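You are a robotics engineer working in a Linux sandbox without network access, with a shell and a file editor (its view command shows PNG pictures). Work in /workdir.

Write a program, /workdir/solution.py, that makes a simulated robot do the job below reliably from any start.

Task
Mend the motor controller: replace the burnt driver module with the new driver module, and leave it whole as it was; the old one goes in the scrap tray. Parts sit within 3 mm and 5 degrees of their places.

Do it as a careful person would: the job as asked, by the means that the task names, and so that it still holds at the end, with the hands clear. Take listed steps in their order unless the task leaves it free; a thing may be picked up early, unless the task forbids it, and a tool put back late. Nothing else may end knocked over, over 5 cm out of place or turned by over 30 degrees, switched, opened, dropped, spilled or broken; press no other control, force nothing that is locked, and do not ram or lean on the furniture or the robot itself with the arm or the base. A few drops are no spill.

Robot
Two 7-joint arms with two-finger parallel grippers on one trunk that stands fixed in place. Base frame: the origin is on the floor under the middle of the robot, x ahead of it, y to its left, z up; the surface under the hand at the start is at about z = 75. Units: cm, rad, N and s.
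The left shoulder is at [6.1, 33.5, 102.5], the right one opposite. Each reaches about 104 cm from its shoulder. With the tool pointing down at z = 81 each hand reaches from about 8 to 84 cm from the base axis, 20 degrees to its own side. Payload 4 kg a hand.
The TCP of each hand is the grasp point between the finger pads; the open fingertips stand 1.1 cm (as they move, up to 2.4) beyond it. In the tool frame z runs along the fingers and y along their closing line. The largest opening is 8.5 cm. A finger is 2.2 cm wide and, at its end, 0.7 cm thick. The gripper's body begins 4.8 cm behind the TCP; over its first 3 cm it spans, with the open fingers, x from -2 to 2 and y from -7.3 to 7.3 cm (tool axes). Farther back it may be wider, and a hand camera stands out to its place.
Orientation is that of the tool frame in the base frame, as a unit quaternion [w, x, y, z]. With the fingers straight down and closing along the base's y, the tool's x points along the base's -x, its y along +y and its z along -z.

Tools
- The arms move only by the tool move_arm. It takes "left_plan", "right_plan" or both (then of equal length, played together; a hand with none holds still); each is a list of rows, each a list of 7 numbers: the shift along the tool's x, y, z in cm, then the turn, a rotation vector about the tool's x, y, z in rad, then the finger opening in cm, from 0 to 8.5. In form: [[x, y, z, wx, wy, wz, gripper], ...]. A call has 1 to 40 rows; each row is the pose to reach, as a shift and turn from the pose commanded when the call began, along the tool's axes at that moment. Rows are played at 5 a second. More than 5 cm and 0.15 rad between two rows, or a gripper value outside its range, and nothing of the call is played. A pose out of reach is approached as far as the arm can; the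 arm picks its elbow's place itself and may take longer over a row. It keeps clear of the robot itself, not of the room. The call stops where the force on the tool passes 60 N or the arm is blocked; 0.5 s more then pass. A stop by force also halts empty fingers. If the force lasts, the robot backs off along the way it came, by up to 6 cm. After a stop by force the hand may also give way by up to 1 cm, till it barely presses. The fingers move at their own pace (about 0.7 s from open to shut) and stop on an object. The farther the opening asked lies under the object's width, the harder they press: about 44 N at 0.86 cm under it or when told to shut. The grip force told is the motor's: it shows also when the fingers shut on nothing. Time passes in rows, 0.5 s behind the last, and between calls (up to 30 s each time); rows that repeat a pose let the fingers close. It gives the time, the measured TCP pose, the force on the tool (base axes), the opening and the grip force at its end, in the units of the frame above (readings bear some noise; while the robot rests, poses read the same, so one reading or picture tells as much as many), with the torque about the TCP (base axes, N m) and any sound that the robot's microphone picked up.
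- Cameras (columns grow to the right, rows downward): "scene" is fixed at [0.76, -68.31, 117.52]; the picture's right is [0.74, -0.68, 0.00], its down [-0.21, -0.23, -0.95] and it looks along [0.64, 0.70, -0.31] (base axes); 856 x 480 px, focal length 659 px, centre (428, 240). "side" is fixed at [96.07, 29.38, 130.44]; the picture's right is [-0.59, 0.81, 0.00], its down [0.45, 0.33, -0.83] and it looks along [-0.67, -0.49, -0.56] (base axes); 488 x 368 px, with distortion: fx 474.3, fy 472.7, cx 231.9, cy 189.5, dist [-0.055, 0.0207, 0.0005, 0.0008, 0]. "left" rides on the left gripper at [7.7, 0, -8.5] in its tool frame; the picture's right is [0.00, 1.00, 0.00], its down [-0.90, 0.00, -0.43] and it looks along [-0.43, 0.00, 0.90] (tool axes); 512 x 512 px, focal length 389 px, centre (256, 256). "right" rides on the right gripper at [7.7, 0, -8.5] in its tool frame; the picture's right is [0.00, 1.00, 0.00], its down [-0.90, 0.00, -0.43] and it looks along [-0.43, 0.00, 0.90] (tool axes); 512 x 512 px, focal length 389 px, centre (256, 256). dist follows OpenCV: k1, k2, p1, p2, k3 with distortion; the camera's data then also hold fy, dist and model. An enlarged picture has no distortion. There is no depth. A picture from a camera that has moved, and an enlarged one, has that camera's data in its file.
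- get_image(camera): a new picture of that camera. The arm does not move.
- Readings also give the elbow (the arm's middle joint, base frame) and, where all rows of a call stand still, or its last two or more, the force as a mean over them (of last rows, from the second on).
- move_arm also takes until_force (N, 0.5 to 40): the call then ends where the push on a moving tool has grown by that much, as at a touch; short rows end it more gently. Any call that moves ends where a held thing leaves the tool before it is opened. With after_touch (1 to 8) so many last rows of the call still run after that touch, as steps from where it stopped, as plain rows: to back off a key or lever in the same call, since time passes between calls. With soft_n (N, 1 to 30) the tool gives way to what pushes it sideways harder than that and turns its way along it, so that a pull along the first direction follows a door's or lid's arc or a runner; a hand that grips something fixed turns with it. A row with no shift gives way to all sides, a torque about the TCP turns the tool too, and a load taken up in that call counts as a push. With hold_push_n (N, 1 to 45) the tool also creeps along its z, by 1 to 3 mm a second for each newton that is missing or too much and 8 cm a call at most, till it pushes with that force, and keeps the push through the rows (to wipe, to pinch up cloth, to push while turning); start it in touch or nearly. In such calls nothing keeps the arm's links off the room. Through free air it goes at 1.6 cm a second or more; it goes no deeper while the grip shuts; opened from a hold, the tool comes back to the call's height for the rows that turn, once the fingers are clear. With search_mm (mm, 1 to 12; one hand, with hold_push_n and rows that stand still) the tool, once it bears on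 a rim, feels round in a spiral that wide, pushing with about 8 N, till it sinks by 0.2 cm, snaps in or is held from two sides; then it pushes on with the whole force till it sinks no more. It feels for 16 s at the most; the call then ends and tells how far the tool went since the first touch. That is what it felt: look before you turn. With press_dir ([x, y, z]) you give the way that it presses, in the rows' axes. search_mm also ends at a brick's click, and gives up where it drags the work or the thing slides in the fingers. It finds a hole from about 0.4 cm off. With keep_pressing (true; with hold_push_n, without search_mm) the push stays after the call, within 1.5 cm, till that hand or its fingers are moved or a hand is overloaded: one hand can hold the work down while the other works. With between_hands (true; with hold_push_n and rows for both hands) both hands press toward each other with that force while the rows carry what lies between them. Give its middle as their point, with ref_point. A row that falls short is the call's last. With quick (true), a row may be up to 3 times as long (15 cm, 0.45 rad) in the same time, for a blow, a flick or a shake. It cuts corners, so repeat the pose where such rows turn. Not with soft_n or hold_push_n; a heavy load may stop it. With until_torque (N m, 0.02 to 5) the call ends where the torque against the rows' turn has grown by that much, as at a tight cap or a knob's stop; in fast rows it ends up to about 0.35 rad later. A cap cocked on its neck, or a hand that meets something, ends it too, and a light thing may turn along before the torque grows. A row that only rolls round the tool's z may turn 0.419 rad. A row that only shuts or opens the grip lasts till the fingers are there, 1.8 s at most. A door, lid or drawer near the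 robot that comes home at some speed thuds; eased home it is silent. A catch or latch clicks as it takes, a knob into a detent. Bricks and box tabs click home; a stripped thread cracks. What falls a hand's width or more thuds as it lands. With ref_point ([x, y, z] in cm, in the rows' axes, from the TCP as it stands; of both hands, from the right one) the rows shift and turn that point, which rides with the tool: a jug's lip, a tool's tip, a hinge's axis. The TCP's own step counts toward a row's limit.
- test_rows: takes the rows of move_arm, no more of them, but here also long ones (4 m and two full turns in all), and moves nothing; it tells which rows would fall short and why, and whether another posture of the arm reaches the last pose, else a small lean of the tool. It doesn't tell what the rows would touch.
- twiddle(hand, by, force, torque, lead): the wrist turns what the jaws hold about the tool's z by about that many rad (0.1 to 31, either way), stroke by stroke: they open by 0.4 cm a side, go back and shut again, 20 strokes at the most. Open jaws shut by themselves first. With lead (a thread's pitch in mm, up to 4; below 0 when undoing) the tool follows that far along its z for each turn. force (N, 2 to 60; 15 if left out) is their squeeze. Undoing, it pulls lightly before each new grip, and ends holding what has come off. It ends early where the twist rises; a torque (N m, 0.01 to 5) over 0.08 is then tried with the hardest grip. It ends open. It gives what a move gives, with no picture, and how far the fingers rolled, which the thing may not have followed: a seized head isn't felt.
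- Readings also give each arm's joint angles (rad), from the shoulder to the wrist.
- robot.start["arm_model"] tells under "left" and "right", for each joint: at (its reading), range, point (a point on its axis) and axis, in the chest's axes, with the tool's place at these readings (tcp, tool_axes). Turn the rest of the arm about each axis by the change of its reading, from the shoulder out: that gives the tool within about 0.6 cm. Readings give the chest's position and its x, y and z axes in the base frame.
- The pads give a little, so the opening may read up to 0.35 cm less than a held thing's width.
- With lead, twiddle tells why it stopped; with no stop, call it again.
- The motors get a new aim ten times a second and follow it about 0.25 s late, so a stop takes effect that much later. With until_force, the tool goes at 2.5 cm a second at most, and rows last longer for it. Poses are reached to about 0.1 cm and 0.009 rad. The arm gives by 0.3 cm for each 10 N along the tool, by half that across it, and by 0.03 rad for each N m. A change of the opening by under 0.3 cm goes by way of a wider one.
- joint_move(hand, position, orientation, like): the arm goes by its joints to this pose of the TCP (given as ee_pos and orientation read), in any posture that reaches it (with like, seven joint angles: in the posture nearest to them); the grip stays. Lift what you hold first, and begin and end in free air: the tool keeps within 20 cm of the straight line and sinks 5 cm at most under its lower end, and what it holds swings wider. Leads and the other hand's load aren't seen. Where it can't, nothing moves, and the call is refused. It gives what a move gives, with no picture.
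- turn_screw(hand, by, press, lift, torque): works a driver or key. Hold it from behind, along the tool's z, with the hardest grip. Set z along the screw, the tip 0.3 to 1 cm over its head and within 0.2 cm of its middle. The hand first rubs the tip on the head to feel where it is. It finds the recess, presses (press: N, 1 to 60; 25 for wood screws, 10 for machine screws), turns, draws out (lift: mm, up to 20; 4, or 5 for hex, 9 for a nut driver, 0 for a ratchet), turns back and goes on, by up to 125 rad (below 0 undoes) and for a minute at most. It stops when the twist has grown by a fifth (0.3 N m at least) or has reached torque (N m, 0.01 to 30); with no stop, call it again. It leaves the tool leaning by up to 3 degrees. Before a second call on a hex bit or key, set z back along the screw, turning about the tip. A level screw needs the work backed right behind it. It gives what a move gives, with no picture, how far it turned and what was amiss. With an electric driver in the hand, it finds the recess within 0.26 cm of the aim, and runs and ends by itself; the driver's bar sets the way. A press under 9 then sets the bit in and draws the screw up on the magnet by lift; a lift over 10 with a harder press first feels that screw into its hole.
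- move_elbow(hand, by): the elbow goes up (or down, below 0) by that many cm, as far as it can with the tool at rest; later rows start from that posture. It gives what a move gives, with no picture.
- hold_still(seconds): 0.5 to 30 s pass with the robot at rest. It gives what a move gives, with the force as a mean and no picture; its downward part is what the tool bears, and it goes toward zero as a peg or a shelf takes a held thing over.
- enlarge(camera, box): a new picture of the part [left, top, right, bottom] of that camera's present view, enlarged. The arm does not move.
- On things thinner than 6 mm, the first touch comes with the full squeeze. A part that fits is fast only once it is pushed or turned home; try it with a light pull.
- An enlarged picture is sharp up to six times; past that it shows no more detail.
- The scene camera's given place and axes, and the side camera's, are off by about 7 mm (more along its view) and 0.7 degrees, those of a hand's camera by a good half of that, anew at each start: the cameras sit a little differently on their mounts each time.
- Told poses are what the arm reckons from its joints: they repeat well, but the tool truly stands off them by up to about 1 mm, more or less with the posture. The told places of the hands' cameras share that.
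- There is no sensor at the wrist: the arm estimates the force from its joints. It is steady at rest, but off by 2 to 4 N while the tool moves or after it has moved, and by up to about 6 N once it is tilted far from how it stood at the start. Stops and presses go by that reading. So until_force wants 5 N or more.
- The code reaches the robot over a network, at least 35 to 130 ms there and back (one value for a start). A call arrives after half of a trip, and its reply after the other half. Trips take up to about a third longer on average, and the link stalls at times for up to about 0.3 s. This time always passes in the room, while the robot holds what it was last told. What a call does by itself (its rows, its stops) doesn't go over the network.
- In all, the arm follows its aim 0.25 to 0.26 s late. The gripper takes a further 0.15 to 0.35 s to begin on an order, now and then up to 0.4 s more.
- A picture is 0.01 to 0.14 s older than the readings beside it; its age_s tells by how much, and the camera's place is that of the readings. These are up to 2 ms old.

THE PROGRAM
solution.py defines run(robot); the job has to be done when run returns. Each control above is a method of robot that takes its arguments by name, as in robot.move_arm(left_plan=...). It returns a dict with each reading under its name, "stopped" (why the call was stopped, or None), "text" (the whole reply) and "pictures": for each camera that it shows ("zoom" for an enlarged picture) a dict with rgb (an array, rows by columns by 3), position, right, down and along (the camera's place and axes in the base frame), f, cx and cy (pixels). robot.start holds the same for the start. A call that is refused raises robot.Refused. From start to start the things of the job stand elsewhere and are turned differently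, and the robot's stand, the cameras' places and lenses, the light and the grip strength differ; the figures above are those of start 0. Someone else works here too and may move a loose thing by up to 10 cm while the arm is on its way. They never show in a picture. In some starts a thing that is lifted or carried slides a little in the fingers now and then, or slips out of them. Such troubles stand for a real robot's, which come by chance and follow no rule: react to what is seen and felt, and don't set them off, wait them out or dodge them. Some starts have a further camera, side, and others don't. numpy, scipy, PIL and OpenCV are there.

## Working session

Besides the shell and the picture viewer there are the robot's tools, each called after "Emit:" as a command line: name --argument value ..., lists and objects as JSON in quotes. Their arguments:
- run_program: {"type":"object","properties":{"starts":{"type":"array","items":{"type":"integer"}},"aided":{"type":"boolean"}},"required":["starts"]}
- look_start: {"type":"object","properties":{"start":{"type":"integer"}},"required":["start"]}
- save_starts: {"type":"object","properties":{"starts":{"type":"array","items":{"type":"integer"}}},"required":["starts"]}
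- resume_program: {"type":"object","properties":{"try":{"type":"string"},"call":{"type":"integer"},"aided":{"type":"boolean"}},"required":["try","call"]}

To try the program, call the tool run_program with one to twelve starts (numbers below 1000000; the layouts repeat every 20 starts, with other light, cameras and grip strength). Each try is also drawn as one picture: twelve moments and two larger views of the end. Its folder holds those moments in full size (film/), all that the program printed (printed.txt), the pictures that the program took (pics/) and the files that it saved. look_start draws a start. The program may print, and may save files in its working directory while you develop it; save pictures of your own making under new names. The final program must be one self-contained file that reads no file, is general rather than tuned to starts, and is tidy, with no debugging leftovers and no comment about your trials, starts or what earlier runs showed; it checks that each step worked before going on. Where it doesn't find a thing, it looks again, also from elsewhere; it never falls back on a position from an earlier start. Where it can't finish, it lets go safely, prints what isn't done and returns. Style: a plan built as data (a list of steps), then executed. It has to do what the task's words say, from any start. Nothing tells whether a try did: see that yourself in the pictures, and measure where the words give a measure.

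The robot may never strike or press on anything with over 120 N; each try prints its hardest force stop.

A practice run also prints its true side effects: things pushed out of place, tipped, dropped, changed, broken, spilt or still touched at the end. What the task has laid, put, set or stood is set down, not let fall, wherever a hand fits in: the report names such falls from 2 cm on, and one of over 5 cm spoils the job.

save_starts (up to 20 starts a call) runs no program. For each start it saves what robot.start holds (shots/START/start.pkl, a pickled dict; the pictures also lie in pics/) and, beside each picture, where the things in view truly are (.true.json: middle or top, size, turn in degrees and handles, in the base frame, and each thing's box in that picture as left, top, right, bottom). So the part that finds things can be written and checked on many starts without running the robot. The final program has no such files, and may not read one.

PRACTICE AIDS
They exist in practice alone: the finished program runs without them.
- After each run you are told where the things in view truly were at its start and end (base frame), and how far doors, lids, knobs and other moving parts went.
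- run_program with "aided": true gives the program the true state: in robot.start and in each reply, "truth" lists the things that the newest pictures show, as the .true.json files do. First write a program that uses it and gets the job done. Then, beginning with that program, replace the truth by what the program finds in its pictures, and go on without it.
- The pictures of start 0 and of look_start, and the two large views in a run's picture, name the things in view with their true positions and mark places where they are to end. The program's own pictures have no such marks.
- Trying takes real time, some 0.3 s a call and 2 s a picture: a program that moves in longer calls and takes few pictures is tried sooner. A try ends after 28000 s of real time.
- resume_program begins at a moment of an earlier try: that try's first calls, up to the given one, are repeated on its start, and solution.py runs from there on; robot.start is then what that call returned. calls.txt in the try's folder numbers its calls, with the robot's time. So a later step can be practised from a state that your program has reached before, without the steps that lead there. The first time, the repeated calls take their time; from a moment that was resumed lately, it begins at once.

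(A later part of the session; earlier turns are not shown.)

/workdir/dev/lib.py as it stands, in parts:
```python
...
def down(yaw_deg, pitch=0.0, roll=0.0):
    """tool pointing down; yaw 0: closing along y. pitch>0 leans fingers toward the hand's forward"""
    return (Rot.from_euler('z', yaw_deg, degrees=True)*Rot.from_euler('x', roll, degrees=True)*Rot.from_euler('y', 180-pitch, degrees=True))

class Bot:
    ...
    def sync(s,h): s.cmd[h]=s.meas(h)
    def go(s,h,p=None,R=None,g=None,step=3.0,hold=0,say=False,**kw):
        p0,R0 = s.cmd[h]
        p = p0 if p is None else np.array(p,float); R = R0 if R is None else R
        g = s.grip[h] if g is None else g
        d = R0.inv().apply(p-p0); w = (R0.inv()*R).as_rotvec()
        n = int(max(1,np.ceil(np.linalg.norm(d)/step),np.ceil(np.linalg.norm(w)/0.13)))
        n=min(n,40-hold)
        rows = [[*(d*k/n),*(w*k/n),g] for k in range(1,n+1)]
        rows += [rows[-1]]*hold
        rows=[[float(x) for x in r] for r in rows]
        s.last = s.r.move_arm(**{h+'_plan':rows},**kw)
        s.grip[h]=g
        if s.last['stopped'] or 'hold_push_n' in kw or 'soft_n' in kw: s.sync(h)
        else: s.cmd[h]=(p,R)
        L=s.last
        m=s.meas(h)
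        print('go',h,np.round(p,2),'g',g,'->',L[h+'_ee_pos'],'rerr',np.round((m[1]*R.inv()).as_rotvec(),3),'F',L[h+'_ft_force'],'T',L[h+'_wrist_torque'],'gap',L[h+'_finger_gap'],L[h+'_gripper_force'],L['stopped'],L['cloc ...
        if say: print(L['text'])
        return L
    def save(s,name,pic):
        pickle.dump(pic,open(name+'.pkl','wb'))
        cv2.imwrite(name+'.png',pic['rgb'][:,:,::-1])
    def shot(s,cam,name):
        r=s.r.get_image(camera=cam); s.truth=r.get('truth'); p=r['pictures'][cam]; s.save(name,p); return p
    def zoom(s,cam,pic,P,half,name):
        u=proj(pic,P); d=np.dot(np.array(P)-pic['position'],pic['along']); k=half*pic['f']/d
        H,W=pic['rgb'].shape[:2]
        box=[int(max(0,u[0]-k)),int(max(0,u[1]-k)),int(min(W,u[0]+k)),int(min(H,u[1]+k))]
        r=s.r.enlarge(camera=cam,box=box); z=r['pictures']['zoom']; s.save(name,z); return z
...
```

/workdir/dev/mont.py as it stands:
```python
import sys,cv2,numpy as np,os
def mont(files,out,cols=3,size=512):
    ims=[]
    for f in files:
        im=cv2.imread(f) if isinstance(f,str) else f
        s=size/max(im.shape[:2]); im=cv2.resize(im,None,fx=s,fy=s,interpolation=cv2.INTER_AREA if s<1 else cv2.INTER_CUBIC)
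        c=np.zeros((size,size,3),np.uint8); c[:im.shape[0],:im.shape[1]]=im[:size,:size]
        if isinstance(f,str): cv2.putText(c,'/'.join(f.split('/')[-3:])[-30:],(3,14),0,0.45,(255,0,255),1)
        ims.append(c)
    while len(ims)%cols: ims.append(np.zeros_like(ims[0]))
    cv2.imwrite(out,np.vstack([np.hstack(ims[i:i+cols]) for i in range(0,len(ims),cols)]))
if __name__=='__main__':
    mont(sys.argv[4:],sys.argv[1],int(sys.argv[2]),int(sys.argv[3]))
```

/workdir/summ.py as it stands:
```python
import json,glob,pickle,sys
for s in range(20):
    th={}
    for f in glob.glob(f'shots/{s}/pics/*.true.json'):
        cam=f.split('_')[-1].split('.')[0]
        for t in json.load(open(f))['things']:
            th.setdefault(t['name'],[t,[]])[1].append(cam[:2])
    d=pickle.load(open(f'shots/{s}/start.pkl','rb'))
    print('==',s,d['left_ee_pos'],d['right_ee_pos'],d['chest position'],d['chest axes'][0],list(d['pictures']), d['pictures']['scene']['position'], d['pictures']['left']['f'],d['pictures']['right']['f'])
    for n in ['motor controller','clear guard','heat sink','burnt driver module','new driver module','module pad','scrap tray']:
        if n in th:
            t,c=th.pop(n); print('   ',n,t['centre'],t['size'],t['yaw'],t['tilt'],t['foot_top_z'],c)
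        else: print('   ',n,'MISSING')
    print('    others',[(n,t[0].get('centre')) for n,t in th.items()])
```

```bash
cd /workdir; sed -i 's/range(20)/range(int(sys.argv[1]),int(sys.argv[2]))/' summ.py; python3 summ.py 20 40 | grep -E "==|new driver|tray|motor" | cut -c1-150 | head -50; cat shots/6/pics/000_right.true.json | head -c 1500; ls runs/003_start0/film
```

```text
== 20 [45.4, 7.39, 109.84] [53.41, -32.89, 99.87] [0.0, 0.01, 102.47] [1.0, -0.0004, 0.0] ['scene', 'right', 'left', 'side'] [102.12  31.97 112.2 ] 38
    motor controller [51.5, -6.5, 77.5] [15.0, 10.0, 5.0] -90.0 0 [75.0, 80.0] ['si', 'sc', 'ri', 'le']
    new driver module [59.9, -29.6, 75.9] [4.0, 3.0, 1.8] -176.0 0 [75.0, 76.7] ['si', 'sc', 'ri', 'le']
    scrap tray [47.1, 7.9, 76.0] [8.5, 10.0, 2.0] -101.0 0 [75.0, 77.0] ['si', 'sc', 'ri', 'le']
== 21 [51.97, 25.83, 100.39] [48.95, -23.68, 101.75] [-0.02, 0.01, 102.48] [1.0, 0.0, 0.0] ['scene', 'right', 'left', 'side'] [ 14.53 -65.36 109.85] 3
    motor controller [51.5, -1.5, 77.5] [15.0, 10.0, 5.0] -90.0 0 [75.0, 80.0] ['si', 'sc', 'ri', 'le']
    new driver module [59.5, -13.5, 75.9] [4.0, 3.0, 1.8] -51.0 0 [75.0, 76.7] ['si', 'sc', 'ri', 'le']
    scrap tray [49.4, 17.7, 76.0] [8.5, 10.0, 2.0] -82.0 0 [75.0, 77.0] ['si', 'sc', 'ri', 'le']
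== 22 [49.88, 21.61, 99.35] [42.99, -16.28, 107.65] [-0.0, 0.0, 102.48] [1.0, -0.0004, 0.0] ['scene', 'right', 'left', 'side'] [113.45  39.33 120.83] 
    motor controller [61.5, 3.5, 77.5] [15.0, 10.0, 5.0] -90.0 0 [75.0, 80.0] ['si', 'sc', 'ri', 'le']
    new driver module [55.8, -20.7, 75.9] [4.0, 3.0, 1.8] 154.0 0 [75.0, 76.7] ['si', 'sc', 'ri', 'le']
    scrap tray [61.8, 21.0, 76.0] [8.5, 10.0, 2.0] -105.0 0 [75.0, 77.0] ['si', 'sc', 'ri', 'le']
== 23 [49.98, 37.86, 102.81] [45.53, -6.2, 99.68] [0.01, -0.0, 102.48] [1.0, -0.0004, 0.0] ['scene', 'right', 'left', 'side'] [ -5.09  72.33 108.54] 3
    motor controller [56.5, 8.5, 77.5] [15.0, 10.0, 5.0] -90.0 0 [75.0, 80.0] ['si', 'sc', 'ri', 'le']
    new driver module [43.9, 2.3, 75.9] [4.0, 3.0, 1.8] -1.0 0 [75.0, 76.7] ['si', 'sc', 'ri', 'le']
    scrap tray [54.6, 22.9, 76.0] [8.5, 10.0, 2.0] -80.0 0 [75.0, 77.0] ['si', 'sc', 'ri', 'le']
== 24 [50.55, 20.09, 100.89] [49.81, -21.79, 102.78] [0.0, 0.0, 102.47] [1.0, 0.0, 0.0] ['scene', 'right', 'left', 'side'] [100.13  -4.7  118.01] 388.
    motor controller [46.5, -1.5, 77.5] [15.0, 10.0, 5.0] -90.0 0 [75.0, 80.0] ['si', 'sc', 'ri', 'le']
    new driver module [33.2, -8.5, 75.9] [4.0, 3.0, 1.8] 121.0 0 [75.0, 76.7] ['si', 'sc', 'ri', 'le']
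    scrap tray [38.1, 13.9, 76.0] [8.5, 10.0, 2.0] -116.0 0 [75.0, 77.0] ['si', 'sc', 'ri', 'le']
== 25 [48.18, 25.17, 103.09] [52.0, -27.04, 100.66] [0.01, -0.01, 102.48] [1.0, 0.0, 0.0] ['scene', 'right', 'left', 'side'] [ 99.56 -30.07 122.31] 38
    motor controller [51.5, -1.5, 77.5] [15.0, 10.0, 5.0] -90.0 0 [75.0, 80.0] ['si', 'sc', 'ri', 'le']
    new driver module [40.6, -9.8, 75.9] [4.0, 3.0, 1.8] -106.0 0 [75.0, 76.7] ['si', 'sc', 'ri', 'le']
    scrap tray [46.3, 14.3, 76.0] [8.5, 10.0, 2.0] -115.0 0 [75.0, 77.0] ['si', 'sc', 'ri', 'le']
== 26 [49.7, 22.02, 104.58] [49.54, -22.38, 102.66] [0.01, -0.01, 102.47] [1.0, -0.0004, 0.0] ['scene', 'right', 'left', 'side'] [109.02 -20.43 119.2 
    motor controller [56.5, -1.5, 77.5] [15.0, 10.0, 5.0] -90.0 0 [75.0, 80.0] ['si', 'sc', 'ri', 'le']
    new driver module [45.0, -13.4, 76.3] [4.0, 3.0, 1.8] -58.0 17 [74.7, 77.9] ['si', 'sc', 'ri', 'le']
    scrap tray [53.1, 15.6, 76.0] [8.5, 10.0, 2.0] -85.0 0 [75.0, 77.0] ['si', 'sc', 'ri', 'le']
== 27 [44.75, 10.5, 105.25] [46.23, -28.51, 109.75] [0.01, -0.01, 102.47] [1.0, -0.0004, 0.0] ['scene', 'right', 'left', 'side'] [108.55  22.69 123.12
    motor controller [51.5, -11.5, 77.5] [15.0, 10.0, 5.0] -90.0 0 [75.0, 80.0] ['si', 'sc', 'ri', 'le']
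    new driver module [69.8, -15.2, 75.9] [4.0, 3.0, 1.8] -8.0 0 [75.0, 76.7] ['si', 'sc', 'ri', 'le']
    scrap tray [46.8, 3.5, 76.0] [8.5, 10.0, 2.0] -83.0 0 [75.0, 77.0] ['si', 'sc', 'ri', 'le']
== 28 [45.73, 4.94, 100.48] [46.99, -27.39, 102.96] [-0.0, -0.0, 102.47] [1.0, -0.0004, 0.0] ['scene', 'right', 'left', 'side'] [ 16.67 -76.03 115.56]
    motor controller [56.5, -11.5, 77.5] [15.0, 10.0, 5.0] -90.0 0 [75.0, 80.0] ['si', 'sc', 'ri', 'le']
    new driver module [65.0, -28.2, 75.9] [4.0, 3.0, 1.8] -105.0 0 [75.0, 76.7] ['si', 'sc', 'ri', 'le']
    scrap tray [50.0, 2.6, 76.0] [8.5, 10.0, 2.0] -98.0 0 [75.0, 77.0] ['si', 'sc', 'ri', 'le']
== 29 [41.25, 20.17, 109.04] [48.58, -24.49, 102.94] [0.02, 0.01, 102.47] [1.0, -0.0004, 0.0] ['scene', 'right', 'left', 'side'] [117.83 -32.96 108.14
    motor controller [61.5, -1.5, 77.5] [15.0, 10.0, 5.0] -90.0 0 [75.0, 80.0] ['si', 'sc', 'ri', 'le']
    new driver module [59.6, -16.7, 76.2] [4.0, 3.0, 1.8] 75.0 34 [74.6, 77.7] ['si', 'sc', 'ri', 'le']
    scrap tray [58.3, 17.7, 76.0] [8.5, 10.0, 2.0] -70.0 0 [75.0, 77.0] ['si', 'sc', 'ri', 'le']
== 30 [43.92, 13.49, 107.6] [47.41, -26.63, 107.89] [0.0, -0.0, 102.47] [1.0, -0.0004, 0.0] ['scene', 'right', 'left', 'side'] [ 12.59 -75.99 105.89] 
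    motor controller [46.5, -1.5, 77.5] [15.0, 10.0, 5.0] -90.0 0 [75.0, 80.0] ['si', 'sc', 'ri', 'le']
    new driver module [49.5, -22.9, 75.9] [4.0, 3.0, 1.8] -76.0 0 [75.0, 76.7] ['si', 'sc', 'ri', 'le']
    scrap tray [45.3, 14.3, 76.0] [8.5, 10.0, 2.0] -59.0 0 [75.0, 77.0] ['si', 'sc', 'ri', 'le']
== 31 [50.67, 19.69, 99.77] [46.0, -28.92, 108.57] [0.02, -0.02, 102.49] [1.0, -0.0004, 0.0] ['scene', 'right', 'left', 'side'] [ 18.5   65.04 105.45]
    motor controller [46.5, -6.5, 77.5] [15.0, 10.0, 5.0] -90.0 0 [75.0, 80.0] ['si', 'sc', 'ri', 'le']
    new driver module [58.1, -9.1, 75.9] [4.0, 3.0, 1.8] -82.0 0 [75.0, 76.7] ['si', 'sc', 'ri', 'le']
    scrap tray [44.9, 12.2, 76.0] [8.5, 10.0, 2.0] -98.0 0 [75.0, 77.0] ['si', 'sc', 'ri', 'le']
== 32 [43.72, 14.25, 109.33] [47.9, -25.75, 99.98] [0.0, -0.0, 102.5] [1.0, 0.0, 0.0] ['scene', 'right', 'left', 'side'] [ 98.66  16.34 132.65] 388.9 
    motor controller [46.5, -6.5, 77.5] [15.0, 10.0, 5.0] -90.0 0 [75.0, 80.0] ['si', 'sc', 'ri', 'le']
{"time_s": 0.0, "things": [{"name": "heat sink", "centre": [56.5, -1.5, 79.7], "size": [7.2, 3.2, 2.1], "yaw": -90.0, "tilt": 0, "foot_top_z": [78.7, 80.8], "box": [445, 230, 512, 266]}, {"name": "new driver module", "centre": [45.0, -13.4, 76.3], "size": [4.0, 3.0, 1.8], "yaw": -58.0, "tilt": 17, "foot_top_z": [74.7, 77.9], "box": [352, 103, 404, 152]}, {"name": "clear guard", "centre": [56.5, -1.5, 79.1], "size": [9.0, 5.6, 4.5], "yaw": -90.0, "tilt": 0, "foot_top_z": [76.9, 81.4], "box": [428, 213, 512, 279]}, {"name": "burnt driver module", "centre": [56.5, -1.5, 77.8], "size": [4.0, 3.0, 1.8], "yaw": -90.0, "tilt": 0, "foot_top_z": [76.9, 78.7], "box": [460, 226, 502, 230]}, {"name": "scrap", "top": [53.1, 15.6, 75.4], "size": [7.9, 9.4], "yaw": -85.0}, {"name": "scrap tray",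 "centre": [53.1, 15.6, 76.0], "size": [8.5, 10.0, 2.0], "yaw": -85.0, "tilt": 0, "foot_top_z": [75.0, 77.0]}, {"name": "motor controller", "centre": [56.5, -1.5, 77.5], "size": [15.0, 10.0, 5.0], "yaw": -90.0, "tilt": 0, "foot_top_z": [75.0, 80.0], "box": [394, 189, 512, 276]}, {"name": "module pad", "centre": [45.2, -10.3, 75.3], "size": [5.0, 5.0, 0.6], "yaw": -93.0, "tilt": 0, "foot_top_z": [75.0, 75.6], "box": [376, 100, 437, 155]}, {"name": "magnifying glass", "centre": [77.0, 20.0, 75.9], "size": [19.0, 8.3, 1.8], "yaw": -160.0, "tilt": 0, "foot_top_z": [75.0, 76.8], "handles": [[81.5, 21.6, 75.9]]}, {"name": "solder wire dispenser", "centre": [68.5, -42.8, 75.8], "size": [1.6, 1.6, 12.5], "ya00_0s.png
01_6s.png
02_11s.png
03_23s.png
04_29s.png
05_37s.png
06_42s.png
07_49s.png
08_55s.png
09_67s.png
10_67s.png
11_67s.png
```

View /workdir/runs/003_start0/film.png

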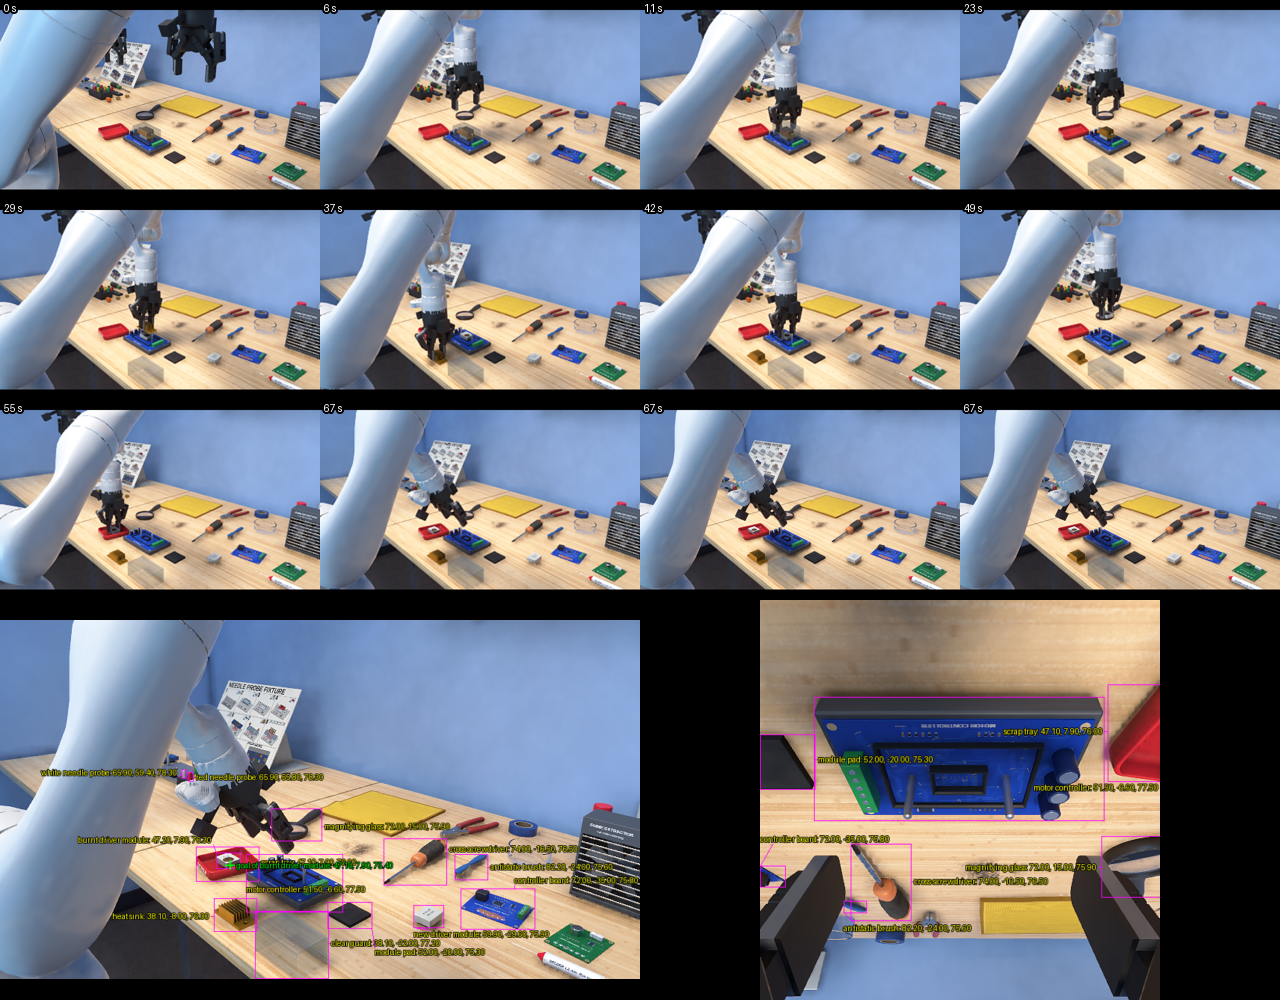

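```bash
cd /workdir; cat > dev/e3.py <<'E'
def run(robot):
    b=Bot(robot)
    C=np.array([51.5,-6.55,0.])
    h='right'
    def T(*n):
        for t in b.truth:
            if any(k in t['name'] for k in n): print('   TRUE',t)
    M=np.array([59.9,-29.6,0])
    b.go(h,C+[0,0,92],down(-60))
    b.go(h,M+[0,0,86],down(-176))
    p=b.shot(h,'d0'); b.zoom(h,p,M+[0,0,76],3.5,'d0z')
    b.go(h,M+[0,0,77.9],g=4.5)
    b.go(h,g=2.0,hold=3)
    p=b.shot(h,'d1')
    b.go(h,M+[0,0,90])
    b.go(h,[50,-10,104],down(-90))
    # look at it with the left camera
    b.go('left',[50,12,100],down(0))
    b.go('left',[54,2,96],Rot.from_euler('x',-90,degrees=True)*down(0))
    p=b.shot('left','d2'); b.zoom('left',p,[50,-10,102],4,'d2z'); T('new')
    b.go(h,[50,-10,104],down(-180))
    p=b.shot('left','d3'); b.zoom('left',p,[50,-10,102],4,'d3z'); T('new')
    b.go('left',[50,20,105])
    b.go('left',[45,35,108],down(0))
    b.go(h,C+[0,0,88],down(-90))
    b.go(h,C+[0,0,81.5])
    p=b.shot(h,'d4');T('new','motor')
    b.go(h,C+[0,0,79.0],step=0.1,until_force=6,say=True)
    p=b.shot(h,'d5');T('new','motor')
    b.go(h,C+[0,0,78.5],step=0.05,until_force=20,say=True)
    p=b.shot(h,'d6');T('new','motor')
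    b.go(h,g=4.5)
    b.go(h,C+[0,0,88])
    p=b.shot(h,'d7');T('new','motor')
    S=np.array([38.05,-8,0.])
    b.go(h,S+[0,0,88])
    b.go(h,S+[0,0,77.8])
    b.go(h,g=2.2,hold=3)
    b.go(h,S+[0,0,84])
    b.go(h,C+[0,0,84])
    p=b.shot(h,'d8');T('sink','motor')
    b.go(h,C+[0,0,80.8],step=0.1,until_force=6,say=True)
    p=b.shot(h,'d9');T('sink','motor')
    b.go(h,g=4.5)
    b.go(h,C+[0,0,88])
    G=np.array([38.05,-22,0.])
    b.go(h,G+[0,0,88],g=8.5)
    b.go(h,G+[0,0,79.1])
    b.go(h,g=4.8,hold=3)
    b.go(h,G+[0,0,86])
    b.go(h,C+[0,0,86])
    b.go(h,C+[0,0,82.5])
    p=b.shot(h,'e0');T('guard','motor')
    b.go(h,C+[0,0,80.3],step=0.1,until_force=6,say=True)
    b.go(h,g=8)
    b.go(h,C+[0,0,90])
    p=b.shot(h,'e1');T('guard','motor')
E
cat dev/lib.py dev/e3.py > solution.py
```

```text
(no output)
```

Emit:
resume_program --try "003_start0" --call 63 --aided true

```text
start 0: the program ran to its end; ended at 149 s after 49 calls; force stops 0; side effects: none; picture: runs/005_start0/film.png
truly, at the start (base frame, cm): heat sink middle [51.5, -6.5, 79.7], turned -90.0 degrees; new driver module middle [59.9, -29.6, 75.9], turned -176.0 degrees; clear guard middle [51.5, -6.5, 79.1], turned -90.0 degrees; burnt driver module middle [51.5, -6.5, 77.8], turned -90.0 degrees; scrap top [47.1, 7.9, 75.4], turned -101.0 degrees; scrap tray middle [47.1, 7.9, 76.0], turned -101.0 degrees; magnifying glass middle [72.0, 15.0, 75.9], turned -160.0 degrees; motor controller middle [51.5, -6.5, 77.5], turned -90.0 degrees; module pad middle [52.0, -20.0, 75.3], turned -90.0 degrees; debug plug middle [66.0, 42.0, 76.2], turned -90.0 degrees; solder wire dispenser middle [63.5, -47.8, 75.8], turned 2.0 degrees; controller board middle [72.0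, -35.0, 75.8], turned -83.0 degrees; knurled nut middle [72.0, 42.0, 75.7], turned -90.0 degrees; black needle probe middle [65.9, 48.6, 78.3], turned -90.0 degrees; green needle probe middle [70.1, 48.6, 78.3], turned -90.0 degrees
truly, at the end (base frame, cm): heat sink middle [51.5, -6.6, 79.7], turned -90.0 degrees; new driver module middle [51.5, -6.6, 77.8], turned -90.0 degrees; clear guard middle [51.5, -6.5, 79.2], turned -90.0 degrees; burnt driver module middle [47.2, 7.9, 76.3], turned -90.0 degrees; scrap top [47.1, 7.9, 75.4], turned -101.0 degrees; motor controller middle [51.5, -6.6, 77.5], turned -90.0 degrees; module pad middle [52.0, -20.0, 75.3], turned -90.0 degrees; scrap tray middle [47.1, 7.9, 76.0], turned -101.0 degrees; cross screwdriver middle [74.0, -16.5, 76.5], turned -175.0 degrees; magnifying glass middle [72.0, 15.0, 75.9], turned -160.0 degrees; antistatic brush middle [82.2, -24.0, 75.6], turned -172.0 degrees; black needle probe middle [65.9, 48.6, 78.3], turned -90.0 degrees; controller board middle [72.0, -35.0, 75.8], turned -83.0 degrees; debug plug middle [66.0, 42.0, 76.2], turned -90.0 degrees; yellow needle probe middle [65.9, 52.2, 78.3], turned -90.0 degrees; green needle probe middle [70.1, 48.6, 78.3], turned -90.0 degrees
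truly, parts that move: extractor rotor turns from 0 (shut) to 360 (open) degrees: 0 at the start, 0 to 0 on the way, 0 at the end
3  0.    -0.   ] F [-0.8, -1.1, -1.6] T [0.24, -0.24, -0.02] gap 5.61 34.4 None 139.0
go right [51.5  -6.55 86.  ] g 4.8 -> [51.57, -6.54, 85.92] rerr [0.    0.003 0.003] F [-1.8, -1.1, 0.8] T [0.24, -0.4, 0.17] gap 5.61 34.8 None 141.0
go right [51.5  -6.55 82.5 ] g 4.8 -> [51.53, -6.58, 82.5] rerr [ 0.    -0.     0.003] F [-0.4, 0.3, 0.5] T [0.05, -0.07, 0.06] gap 5.61 34.4 None 142.0
   TRUE {'name': 'clear guard', 'centre': [51.5, -6.6, 80.6], 'size': [9.0, 5.6, 4.5], 'yaw': -89.0, 'tilt': 0, 'foot_top_z': [78.4, 82.9]}
   TRUE {'name': 'motor controller', 'centre': [51.5, -6.6, 77.5], 'size': [15.0, 10.0, 5.0], 'yaw': -90.0, 'tilt': 0, 'foot_top_z': [75.0, 80.0]}
go right [51.5  -6.55 80.3 ] g 4.8 -> [51.59, -6.55, 81.3] rerr [-0.004 -0.004  0.   ] F [0.3, -0.5, 0.9] T [0.13, 0.03, 0.08] gap 5.61 34.3 stopped in row 17 (right hand): the force on the tool changed by as much as was asked; the commanded pose now lies on the row's line, as far along as the tool got 146.0
clock: 146.0
left_ee_pos: [45.01, 34.97, 108.0]
left_orientation: [0.001, 0.0, 1.0, -0.001]
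left_ft_force: [0.3, 0.6, 1.2]
left_wrist_torque: [-0.08, 0.26, 0.03]
left_finger_gap: 8.53
left_gripper_force: 0.0
left_joint angles: [-0.93, 0.677, -1.641, 1.508, 0.679, 1.662, 2.487]
left_elbow: [20.5, 54.48, 135.71]
right_ee_pos: [51.59, -6.55, 81.3]
right_orientation: [0.002, 0.706, 0.708, -0.001]
right_ft_force: [0.3, -0.5, 0.9]
right_wrist_torque: [0.13, 0.03, 0.08]
right_finger_gap: 5.61
right_gripper_force: 34.3
right_joint angles: [0.171, 0.866, -0.632, 1.51, 0.586, 0.962, 0.597]
right_elbow: [37.51, -28.19, 129.99]
right joints allow a turn about the tool's z of: [4.887, -2.793]
chest position: [-0.0, -0.0, 102.48]
chest axes: [[1.0, 0.0, 0.0], [0.0, 1.0, 0.0], [0.0, 0.0, 1.0]]
stopped in row 17 (right hand): the force on the tool changed by as much as was asked; the commanded pose now lies on the row's line, as far along as the tool got
go right [51.59 -6.55 81.3 ] g 8 -> [51.6, -6.55, 81.3] rerr [0. 0. 0.] F [0.3, -0.1, 0.7] T [0.09, -0.04, 0.1] gap 8.0 0.0 None 147.2
go right [51.5  -6.55 90.  ] g 8 -> [51.51, -6.6, 90.05] rerr [0. 0. 0.] F [-0.6, -0.5, 0.0] T [0.12, -0.22, 0.15] gap 8.0 0.0 None 148.5
   TRUE {'name': 'clear guard', 'centre': [51.5, -6.5, 79.2], 'size': [9.0, 5.6, 4.5], 'yaw': -90.0, 'tilt': 0, 'foot_top_z': [77.0, 81.5]}
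   TRUE {'name': 'motor controller', 'centre': [51.5, -6.6, 77.5], 'size': [15.0, 10.0, 5.0], 'yaw': -90.0, 'tilt': 0, 'foot_top_z': [75.0, 80.0]}
```

```bash
cd /workdir; grep -E "^go|TRUE|heard" runs/005_start0/printed.txt | sed 's/the force on the tool changed.*got/FORCE/; s/.size.: \[[^]]*\], //' | cut -c1-210 | sed -n '17,46p'; cd runs/005_start0; python3 ../../dev/mont.py /tmp/m1.png 3 512 d2z.png d3z.png d4.png d8.png e0.png e1.png
```

```text
   TRUE {'name': 'motor controller', 'centre': [51.5, -6.6, 77.5], 'yaw': -90.0, 'tilt': 0, 'foot_top_z': [75.0, 80.0]}
go right [51.5  -6.55 79.  ] g 2.0 -> [51.5, -6.57, 80.26] rerr [-0.001  0.004  0.006] F [-1.6, 0.9, 1.3] T [-0.05, -0.29, -0.04] gap 3.01 38.7 stopped in row 17 (right hand): FORCE 105.0
   TRUE {'name': 'new driver module', 'centre': [51.5, -6.7, 78.2], 'yaw': -90.0, 'tilt': 0, 'foot_top_z': [77.3, 79.1]}
   TRUE {'name': 'motor controller', 'centre': [51.5, -6.6, 77.5], 'yaw': -90.0, 'tilt': 0, 'foot_top_z': [75.0, 80.0]}
go right [51.5  -6.55 78.5 ] g 2.0 -> [51.48, -6.48, 79.81] rerr [ 0.001  0.001 -0.   ] F [-3.0, 1.8, 3.2] T [-0.02, -0.22, 0.04] gap 3.01 38.4 stopped in row 31 (right hand): FORCE 111.8
heard: snap
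   TRUE {'name': 'new driver module', 'centre': [51.5, -6.6, 77.8], 'yaw': -90.0, 'tilt': 0, 'foot_top_z': [76.9, 78.7]}
   TRUE {'name': 'motor controller', 'centre': [51.5, -6.6, 77.5], 'yaw': -90.0, 'tilt': 0, 'foot_top_z': [75.0, 80.0]}
go right [51.48 -6.48 79.81] g 4.5 -> [51.56, -6.57, 79.79] rerr [0. 0. 0.] F [-1.4, 0.1, 0.4] T [0.02, -0.37, 0.0] gap 4.5 0.1 None 113.0
go right [51.5  -6.55 88.  ] g 4.5 -> [51.48, -6.66, 87.99] rerr [ 0.001 -0.004 -0.003] F [-1.9, -0.9, -0.3] T [0.27, -0.37, 0.01] gap 4.5 0.1 None 114.2
   TRUE {'name': 'new driver module', 'centre': [51.5, -6.6, 77.8], 'yaw': -90.0, 'tilt': 0, 'foot_top_z': [76.9, 78.7]}
   TRUE {'name': 'motor controller', 'centre': [51.5, -6.6, 77.5], 'yaw': -90.0, 'tilt': 0, 'foot_top_z': [75.0, 80.0]}
go right [38.05 -8.   88.  ] g 4.5 -> [38.0, -8.06, 87.95] rerr [ 0.    -0.006 -0.003] F [-0.4, -0.4, -1.2] T [0.06, -0.23, 0.03] gap 4.5 0.0 None 116.0
go right [38.05 -8.   77.8 ] g 4.5 -> [38.07, -8.06, 77.72] rerr [-0.    -0.003 -0.003] F [-1.2, 0.7, 1.9] T [-0.13, -0.3, 0.08] gap 4.5 0.0 None 117.4
go right [38.05 -8.   77.8 ] g 2.2 -> [38.09, -8.05, 77.76] rerr [-0.    -0.003 -0.003] F [-1.2, 0.4, 2.1] T [-0.1, -0.27, 0.09] gap 3.19 40.0 None 119.4
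go right [38.05 -8.   84.  ] g 2.2 -> [38.1, -8.03, 83.9] rerr [-0.    -0.003 -0.003] F [-1.6, 0.2, -0.5] T [0.05, -0.32, -0.1] gap 3.19 39.3 None 120.7
go right [51.5  -6.55 84.  ] g 2.2 -> [51.54, -6.63, 83.91] rerr [-0.     0.    -0.003] F [-1.4, -0.7, 0.4] T [0.1, -0.43, 0.11] gap 3.19 39.3 None 122.4
   TRUE {'name': 'heat sink', 'centre': [51.5, -6.6, 82.2], 'yaw': -89.0, 'tilt': 0, 'foot_top_z': [81.2, 83.3]}
   TRUE {'name': 'motor controller', 'centre': [51.5, -6.6, 77.5], 'yaw': -90.0, 'tilt': 0, 'foot_top_z': [75.0, 80.0]}
go right [51.5  -6.55 80.8 ] g 2.2 -> [51.51, -6.6, 81.39] rerr [-0.    -0.003 -0.003] F [-0.8, -0.3, 2.9] T [0.07, -0.28, 0.14] gap 3.19 39.6 stopped in row 29 (right hand): FORCE 128.9
   TRUE {'name': 'heat sink', 'centre': [51.5, -6.6, 79.7], 'yaw': -89.0, 'tilt': 0, 'foot_top_z': [78.7, 80.8]}
   TRUE {'name': 'motor controller', 'centre': [51.5, -6.6, 77.5], 'yaw': -90.0, 'tilt': 0, 'foot_top_z': [75.0, 80.0]}
go right [51.51 -6.6  81.39] g 4.5 -> [51.51, -6.6, 81.39] rerr [0. 0. 0.] F [-0.6, -0.2, 2.1] T [0.08, -0.31, 0.14] gap 4.5 0.0 None 130.2
go right [51.5  -6.55 88.  ] g 4.5 -> [51.5, -6.56, 87.98] rerr [0. 0. 0.] F [-0.5, -1.3, 0.3] T [0.2, -0.31, 0.01] gap 4.5 0.0 None 132.1
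go right [ 38.05 -22.    88.  ] g 8.5 -> [38.04, -22.03, 87.97] rerr [ 0.003 -0.003  0.003] F [0.3, -0.7, -0.2] T [0.07, -0.01, 0.13] gap 8.49 0.0 None 134.0
go right [ 38.05 -22.    79.1 ] g 8.5 -> [38.1, -21.96, 79.08] rerr [0. 0. 0.] F [-1.3, -1.0, 0.1] T [0.12, -0.36, 0.1] gap 8.49 0.0 None 135.9
go right [ 38.05 -22.    79.1 ] g 4.8 -> [38.18, -22.03, 79.09] rerr [0. 0. 0.] F [-1.4, -0.4, -0.4] T [-0.01, -0.34, 0.04] gap 5.61 34.2 None 137.9
go right [ 38.05 -22.    86.  ] g 4.8 -> [38.06, -21.97, 86.03] rerr [ 0.003  0.    -0.   ] F [-0.8, -1.1, -1.6] T [0.24, -0.24, -0.02] gap 5.61 34.4 None 139.0
go right [51.5  -6.55 86.  ] g 4.8 -> [51.57, -6.54, 85.92] rerr [0.    0.003 0.003] F [-1.8, -1.1, 0.8] T [0.24, -0.4, 0.17] gap 5.61 34.8 None 141.0
go right [51.5  -6.55 82.5 ] g 4.8 -> [51.53, -6.58, 82.5] rerr [ 0.    -0.     0.003] F [-0.4, 0.3, 0.5] T [0.05, -0.07, 0.06] gap 5.61 34.4 None 142.0
```

View /tmp/m1.png

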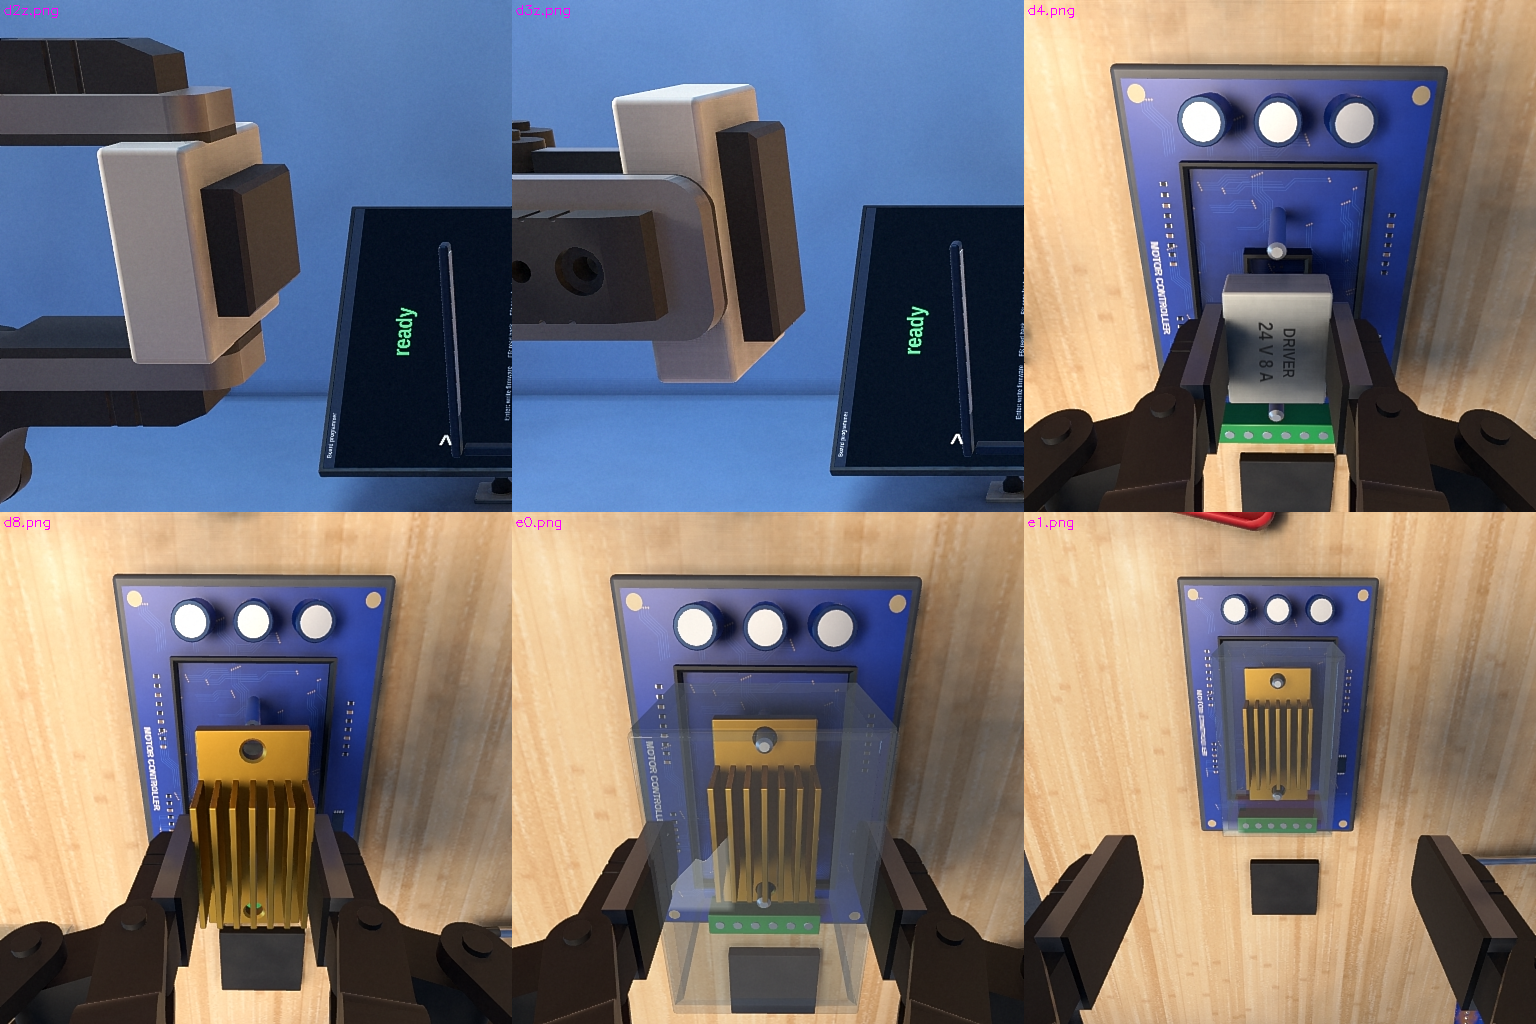

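```bash
cd /workdir; python3 - <<'E'
s=open('dev/lib.py').read()
s=s.replace("""        if say: print(L['text'])""","""        if say: print(L['text'])
        for ln in L['text'].split('\\n'):
            if not ln.startswith(('left','right','clock','chest')) and not ln.startswith('stopped'): print('    >>',ln)
        if np.linalg.norm(m[0]-s.cmd[h][0])>0.4 or (m[1]*s.cmd[h][1].inv()).magnitude()>0.03:
            print('    >> SHORT'); s.sync(h)
        s.watch(L)""")
s=s.replace("""    def save(s,name,pic):""","""    def watch(s,L):
        for t in L.get('truth') or []:
            if 'centre' not in t: continue
            o=s.T.get(t['name'])
            if o and (np.linalg.norm(np.subtract(o['centre'],t['centre']))>0.15 or abs(o['yaw']-t['yaw'])>1 or o['tilt']!=t['tilt']):
                print('        *',t['name'],t['centre'],t['yaw'],t['tilt'])
            s.T[t['name']]=t
    def save(s,name,pic):
        pic=dict(pic); pic['T']=dict(s.T); pic['L']={k:v for k,v in s.last.items() if k not in('pictures','truth','text')}""")
s=s.replace("s.n=0","s.n=0; s.T={}; s.watch(robot.start)")
s=s.replace("s.truth=r.get('truth');","s.truth=r.get('truth'); s.watch(r);")
s=s.replace("""        cv2.imwrite(name+'.png',pic['rgb'][:,:,::-1])\n""","")
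open('dev/lib.py','w').write(s)
E
cat > dev/e4.py <<'E'
def run(robot):
    b=Bot(robot)
    def P(n): return np.array(b.T[n]['centre'],float)
    def Y(n): return b.T[n]['yaw']
    PARK={'left':[38,40,105],'right':[38,-40,105]}
    SG={'left':1,'right':-1}
    def up(p,z): return np.array([p[0],p[1],z])
    def park(h):
        b.go(h,up(b.cmd[h][0],97)); b.go(h,PARK[h],down(60*SG[h]),g=8.5)
    C=P('motor controller')
    b.go('right',PARK['right'])
    for h in ('left','right'):
        s=SG[h]
        b.go(h,up(C+[0,8*s,0],110),down(0,-8)); b.shot(h,h+'_survey')
        b.go(h,up(C,88),down(0),hold=2); b.shot(h,h+'_cal0')
        b.go(h,up(C,88),down(170*s),hold=2); b.shot(h,h+'_cal1')
        b.go(h,up(C+[0,4*s,0],90),down(90*s,-20),hold=2); b.shot(h,h+'_cal2')
        b.go(h,up(C,86),down(90*s),hold=2); b.shot(h,h+'_cal3')
        if h=='left': park(h)
    def pick(h,n,tag,dz,w,clear,yaw=None):
        s=SG[h]
        for k in range(3):
            p=P(n); y=Y(n)
            if n=='new driver module':
                y=(y+280)%360-280
                if y>60: y-=180
            else: y=(y-90*s+90)%180-90+90*s
            b.go(h,up(p,max(p[2]+8,87)),down(y),g=8.5)
            pic=b.shot(h,f'{tag}_pre{k}')
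            if np.linalg.norm(P(n)-p)<0.3: break
        b.go(h,p+[0,0,dz+2],g=min(8.5,w+1.6))
        b.go(h,p+[0,0,dz],step=0.5)
        b.go(h,g=w-1,hold=3)
        b.go(h,p+[0,0,dz+1.5],step=0.3)
        b.go(h,up(p,clear),step=1.5)
        b.shot(h,f'{tag}_held')
    def put(h,n,tag,p,clear,force=6):
        b.go(h,up(p,clear),down(90*SG[h]),step=2)
        b.go(h,p+[0,0,2],hold=2,step=1)
        b.shot(h,f'{tag}_over')
        b.go(h,p+[0,0,-0.8],step=0.1,until_force=force)
        b.go(h,g=min(8.5,b.grip[h]+2.6))
        b.go(h,up(p,max(p[2]+6,87)))
        b.go(h,g=8.5)
        b.shot(h,f'{tag}_after')
    # free spots
    def spots():
        obs=[(P(n),r) for n,r in (('new driver module',3),('module pad',4),('scrap tray',7))]+[(C+[0,3,0],6.5),(C+[0,-3,0],6.5)]
        out=[]
        for k in range(2):
            best=None
            for x in np.arange(C[0]-14,C[0]+8,1):
                for y in np.arange(C[1]-32,C[1]+5,1):
                    q=np.array([x,y,0]); c=min(np.linalg.norm((q-o)[:2])-r for o,r in obs)
                    sc=min(c,9)-0.1*np.linalg.norm((q-C)[:2])
                    if best is None or sc>best[0]: best=(sc,q)
            out.append(best[1]); obs.append((best[1],5))
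        return out
    G,S=spots()
    pick('right','clear guard','g1',1.4,5.6,86); put('right','clear guard','g1',up(G,78.6),86)
    pick('right','heat sink','s1',1.6,3.2,84.5); put('right','heat sink','s1',up(S,77.6),84.5)
    park('right')
    pick('left','burnt driver module','o',2.0,3.0,84.5); put('left','burnt driver module','o',up(P('scrap tray'),78.3),84.5)
    park('left')
    pick('right','new driver module','n',2.0,3.0,84.5); put('right','new driver module','n',up(P('motor controller'),79.8),84.5,20)
    pick('right','heat sink','s2',1.6,3.2,84.5); put('right','heat sink','s2',up(P('motor controller'),81.3),84.5)
    pick('right','clear guard','g2',1.4,5.6,86); put('right','clear guard','g2',up(P('motor controller'),80.5),86,12)
    park('right')
E
cat dev/lib.py dev/e4.py > solution.py
```

```text
(no output)
```

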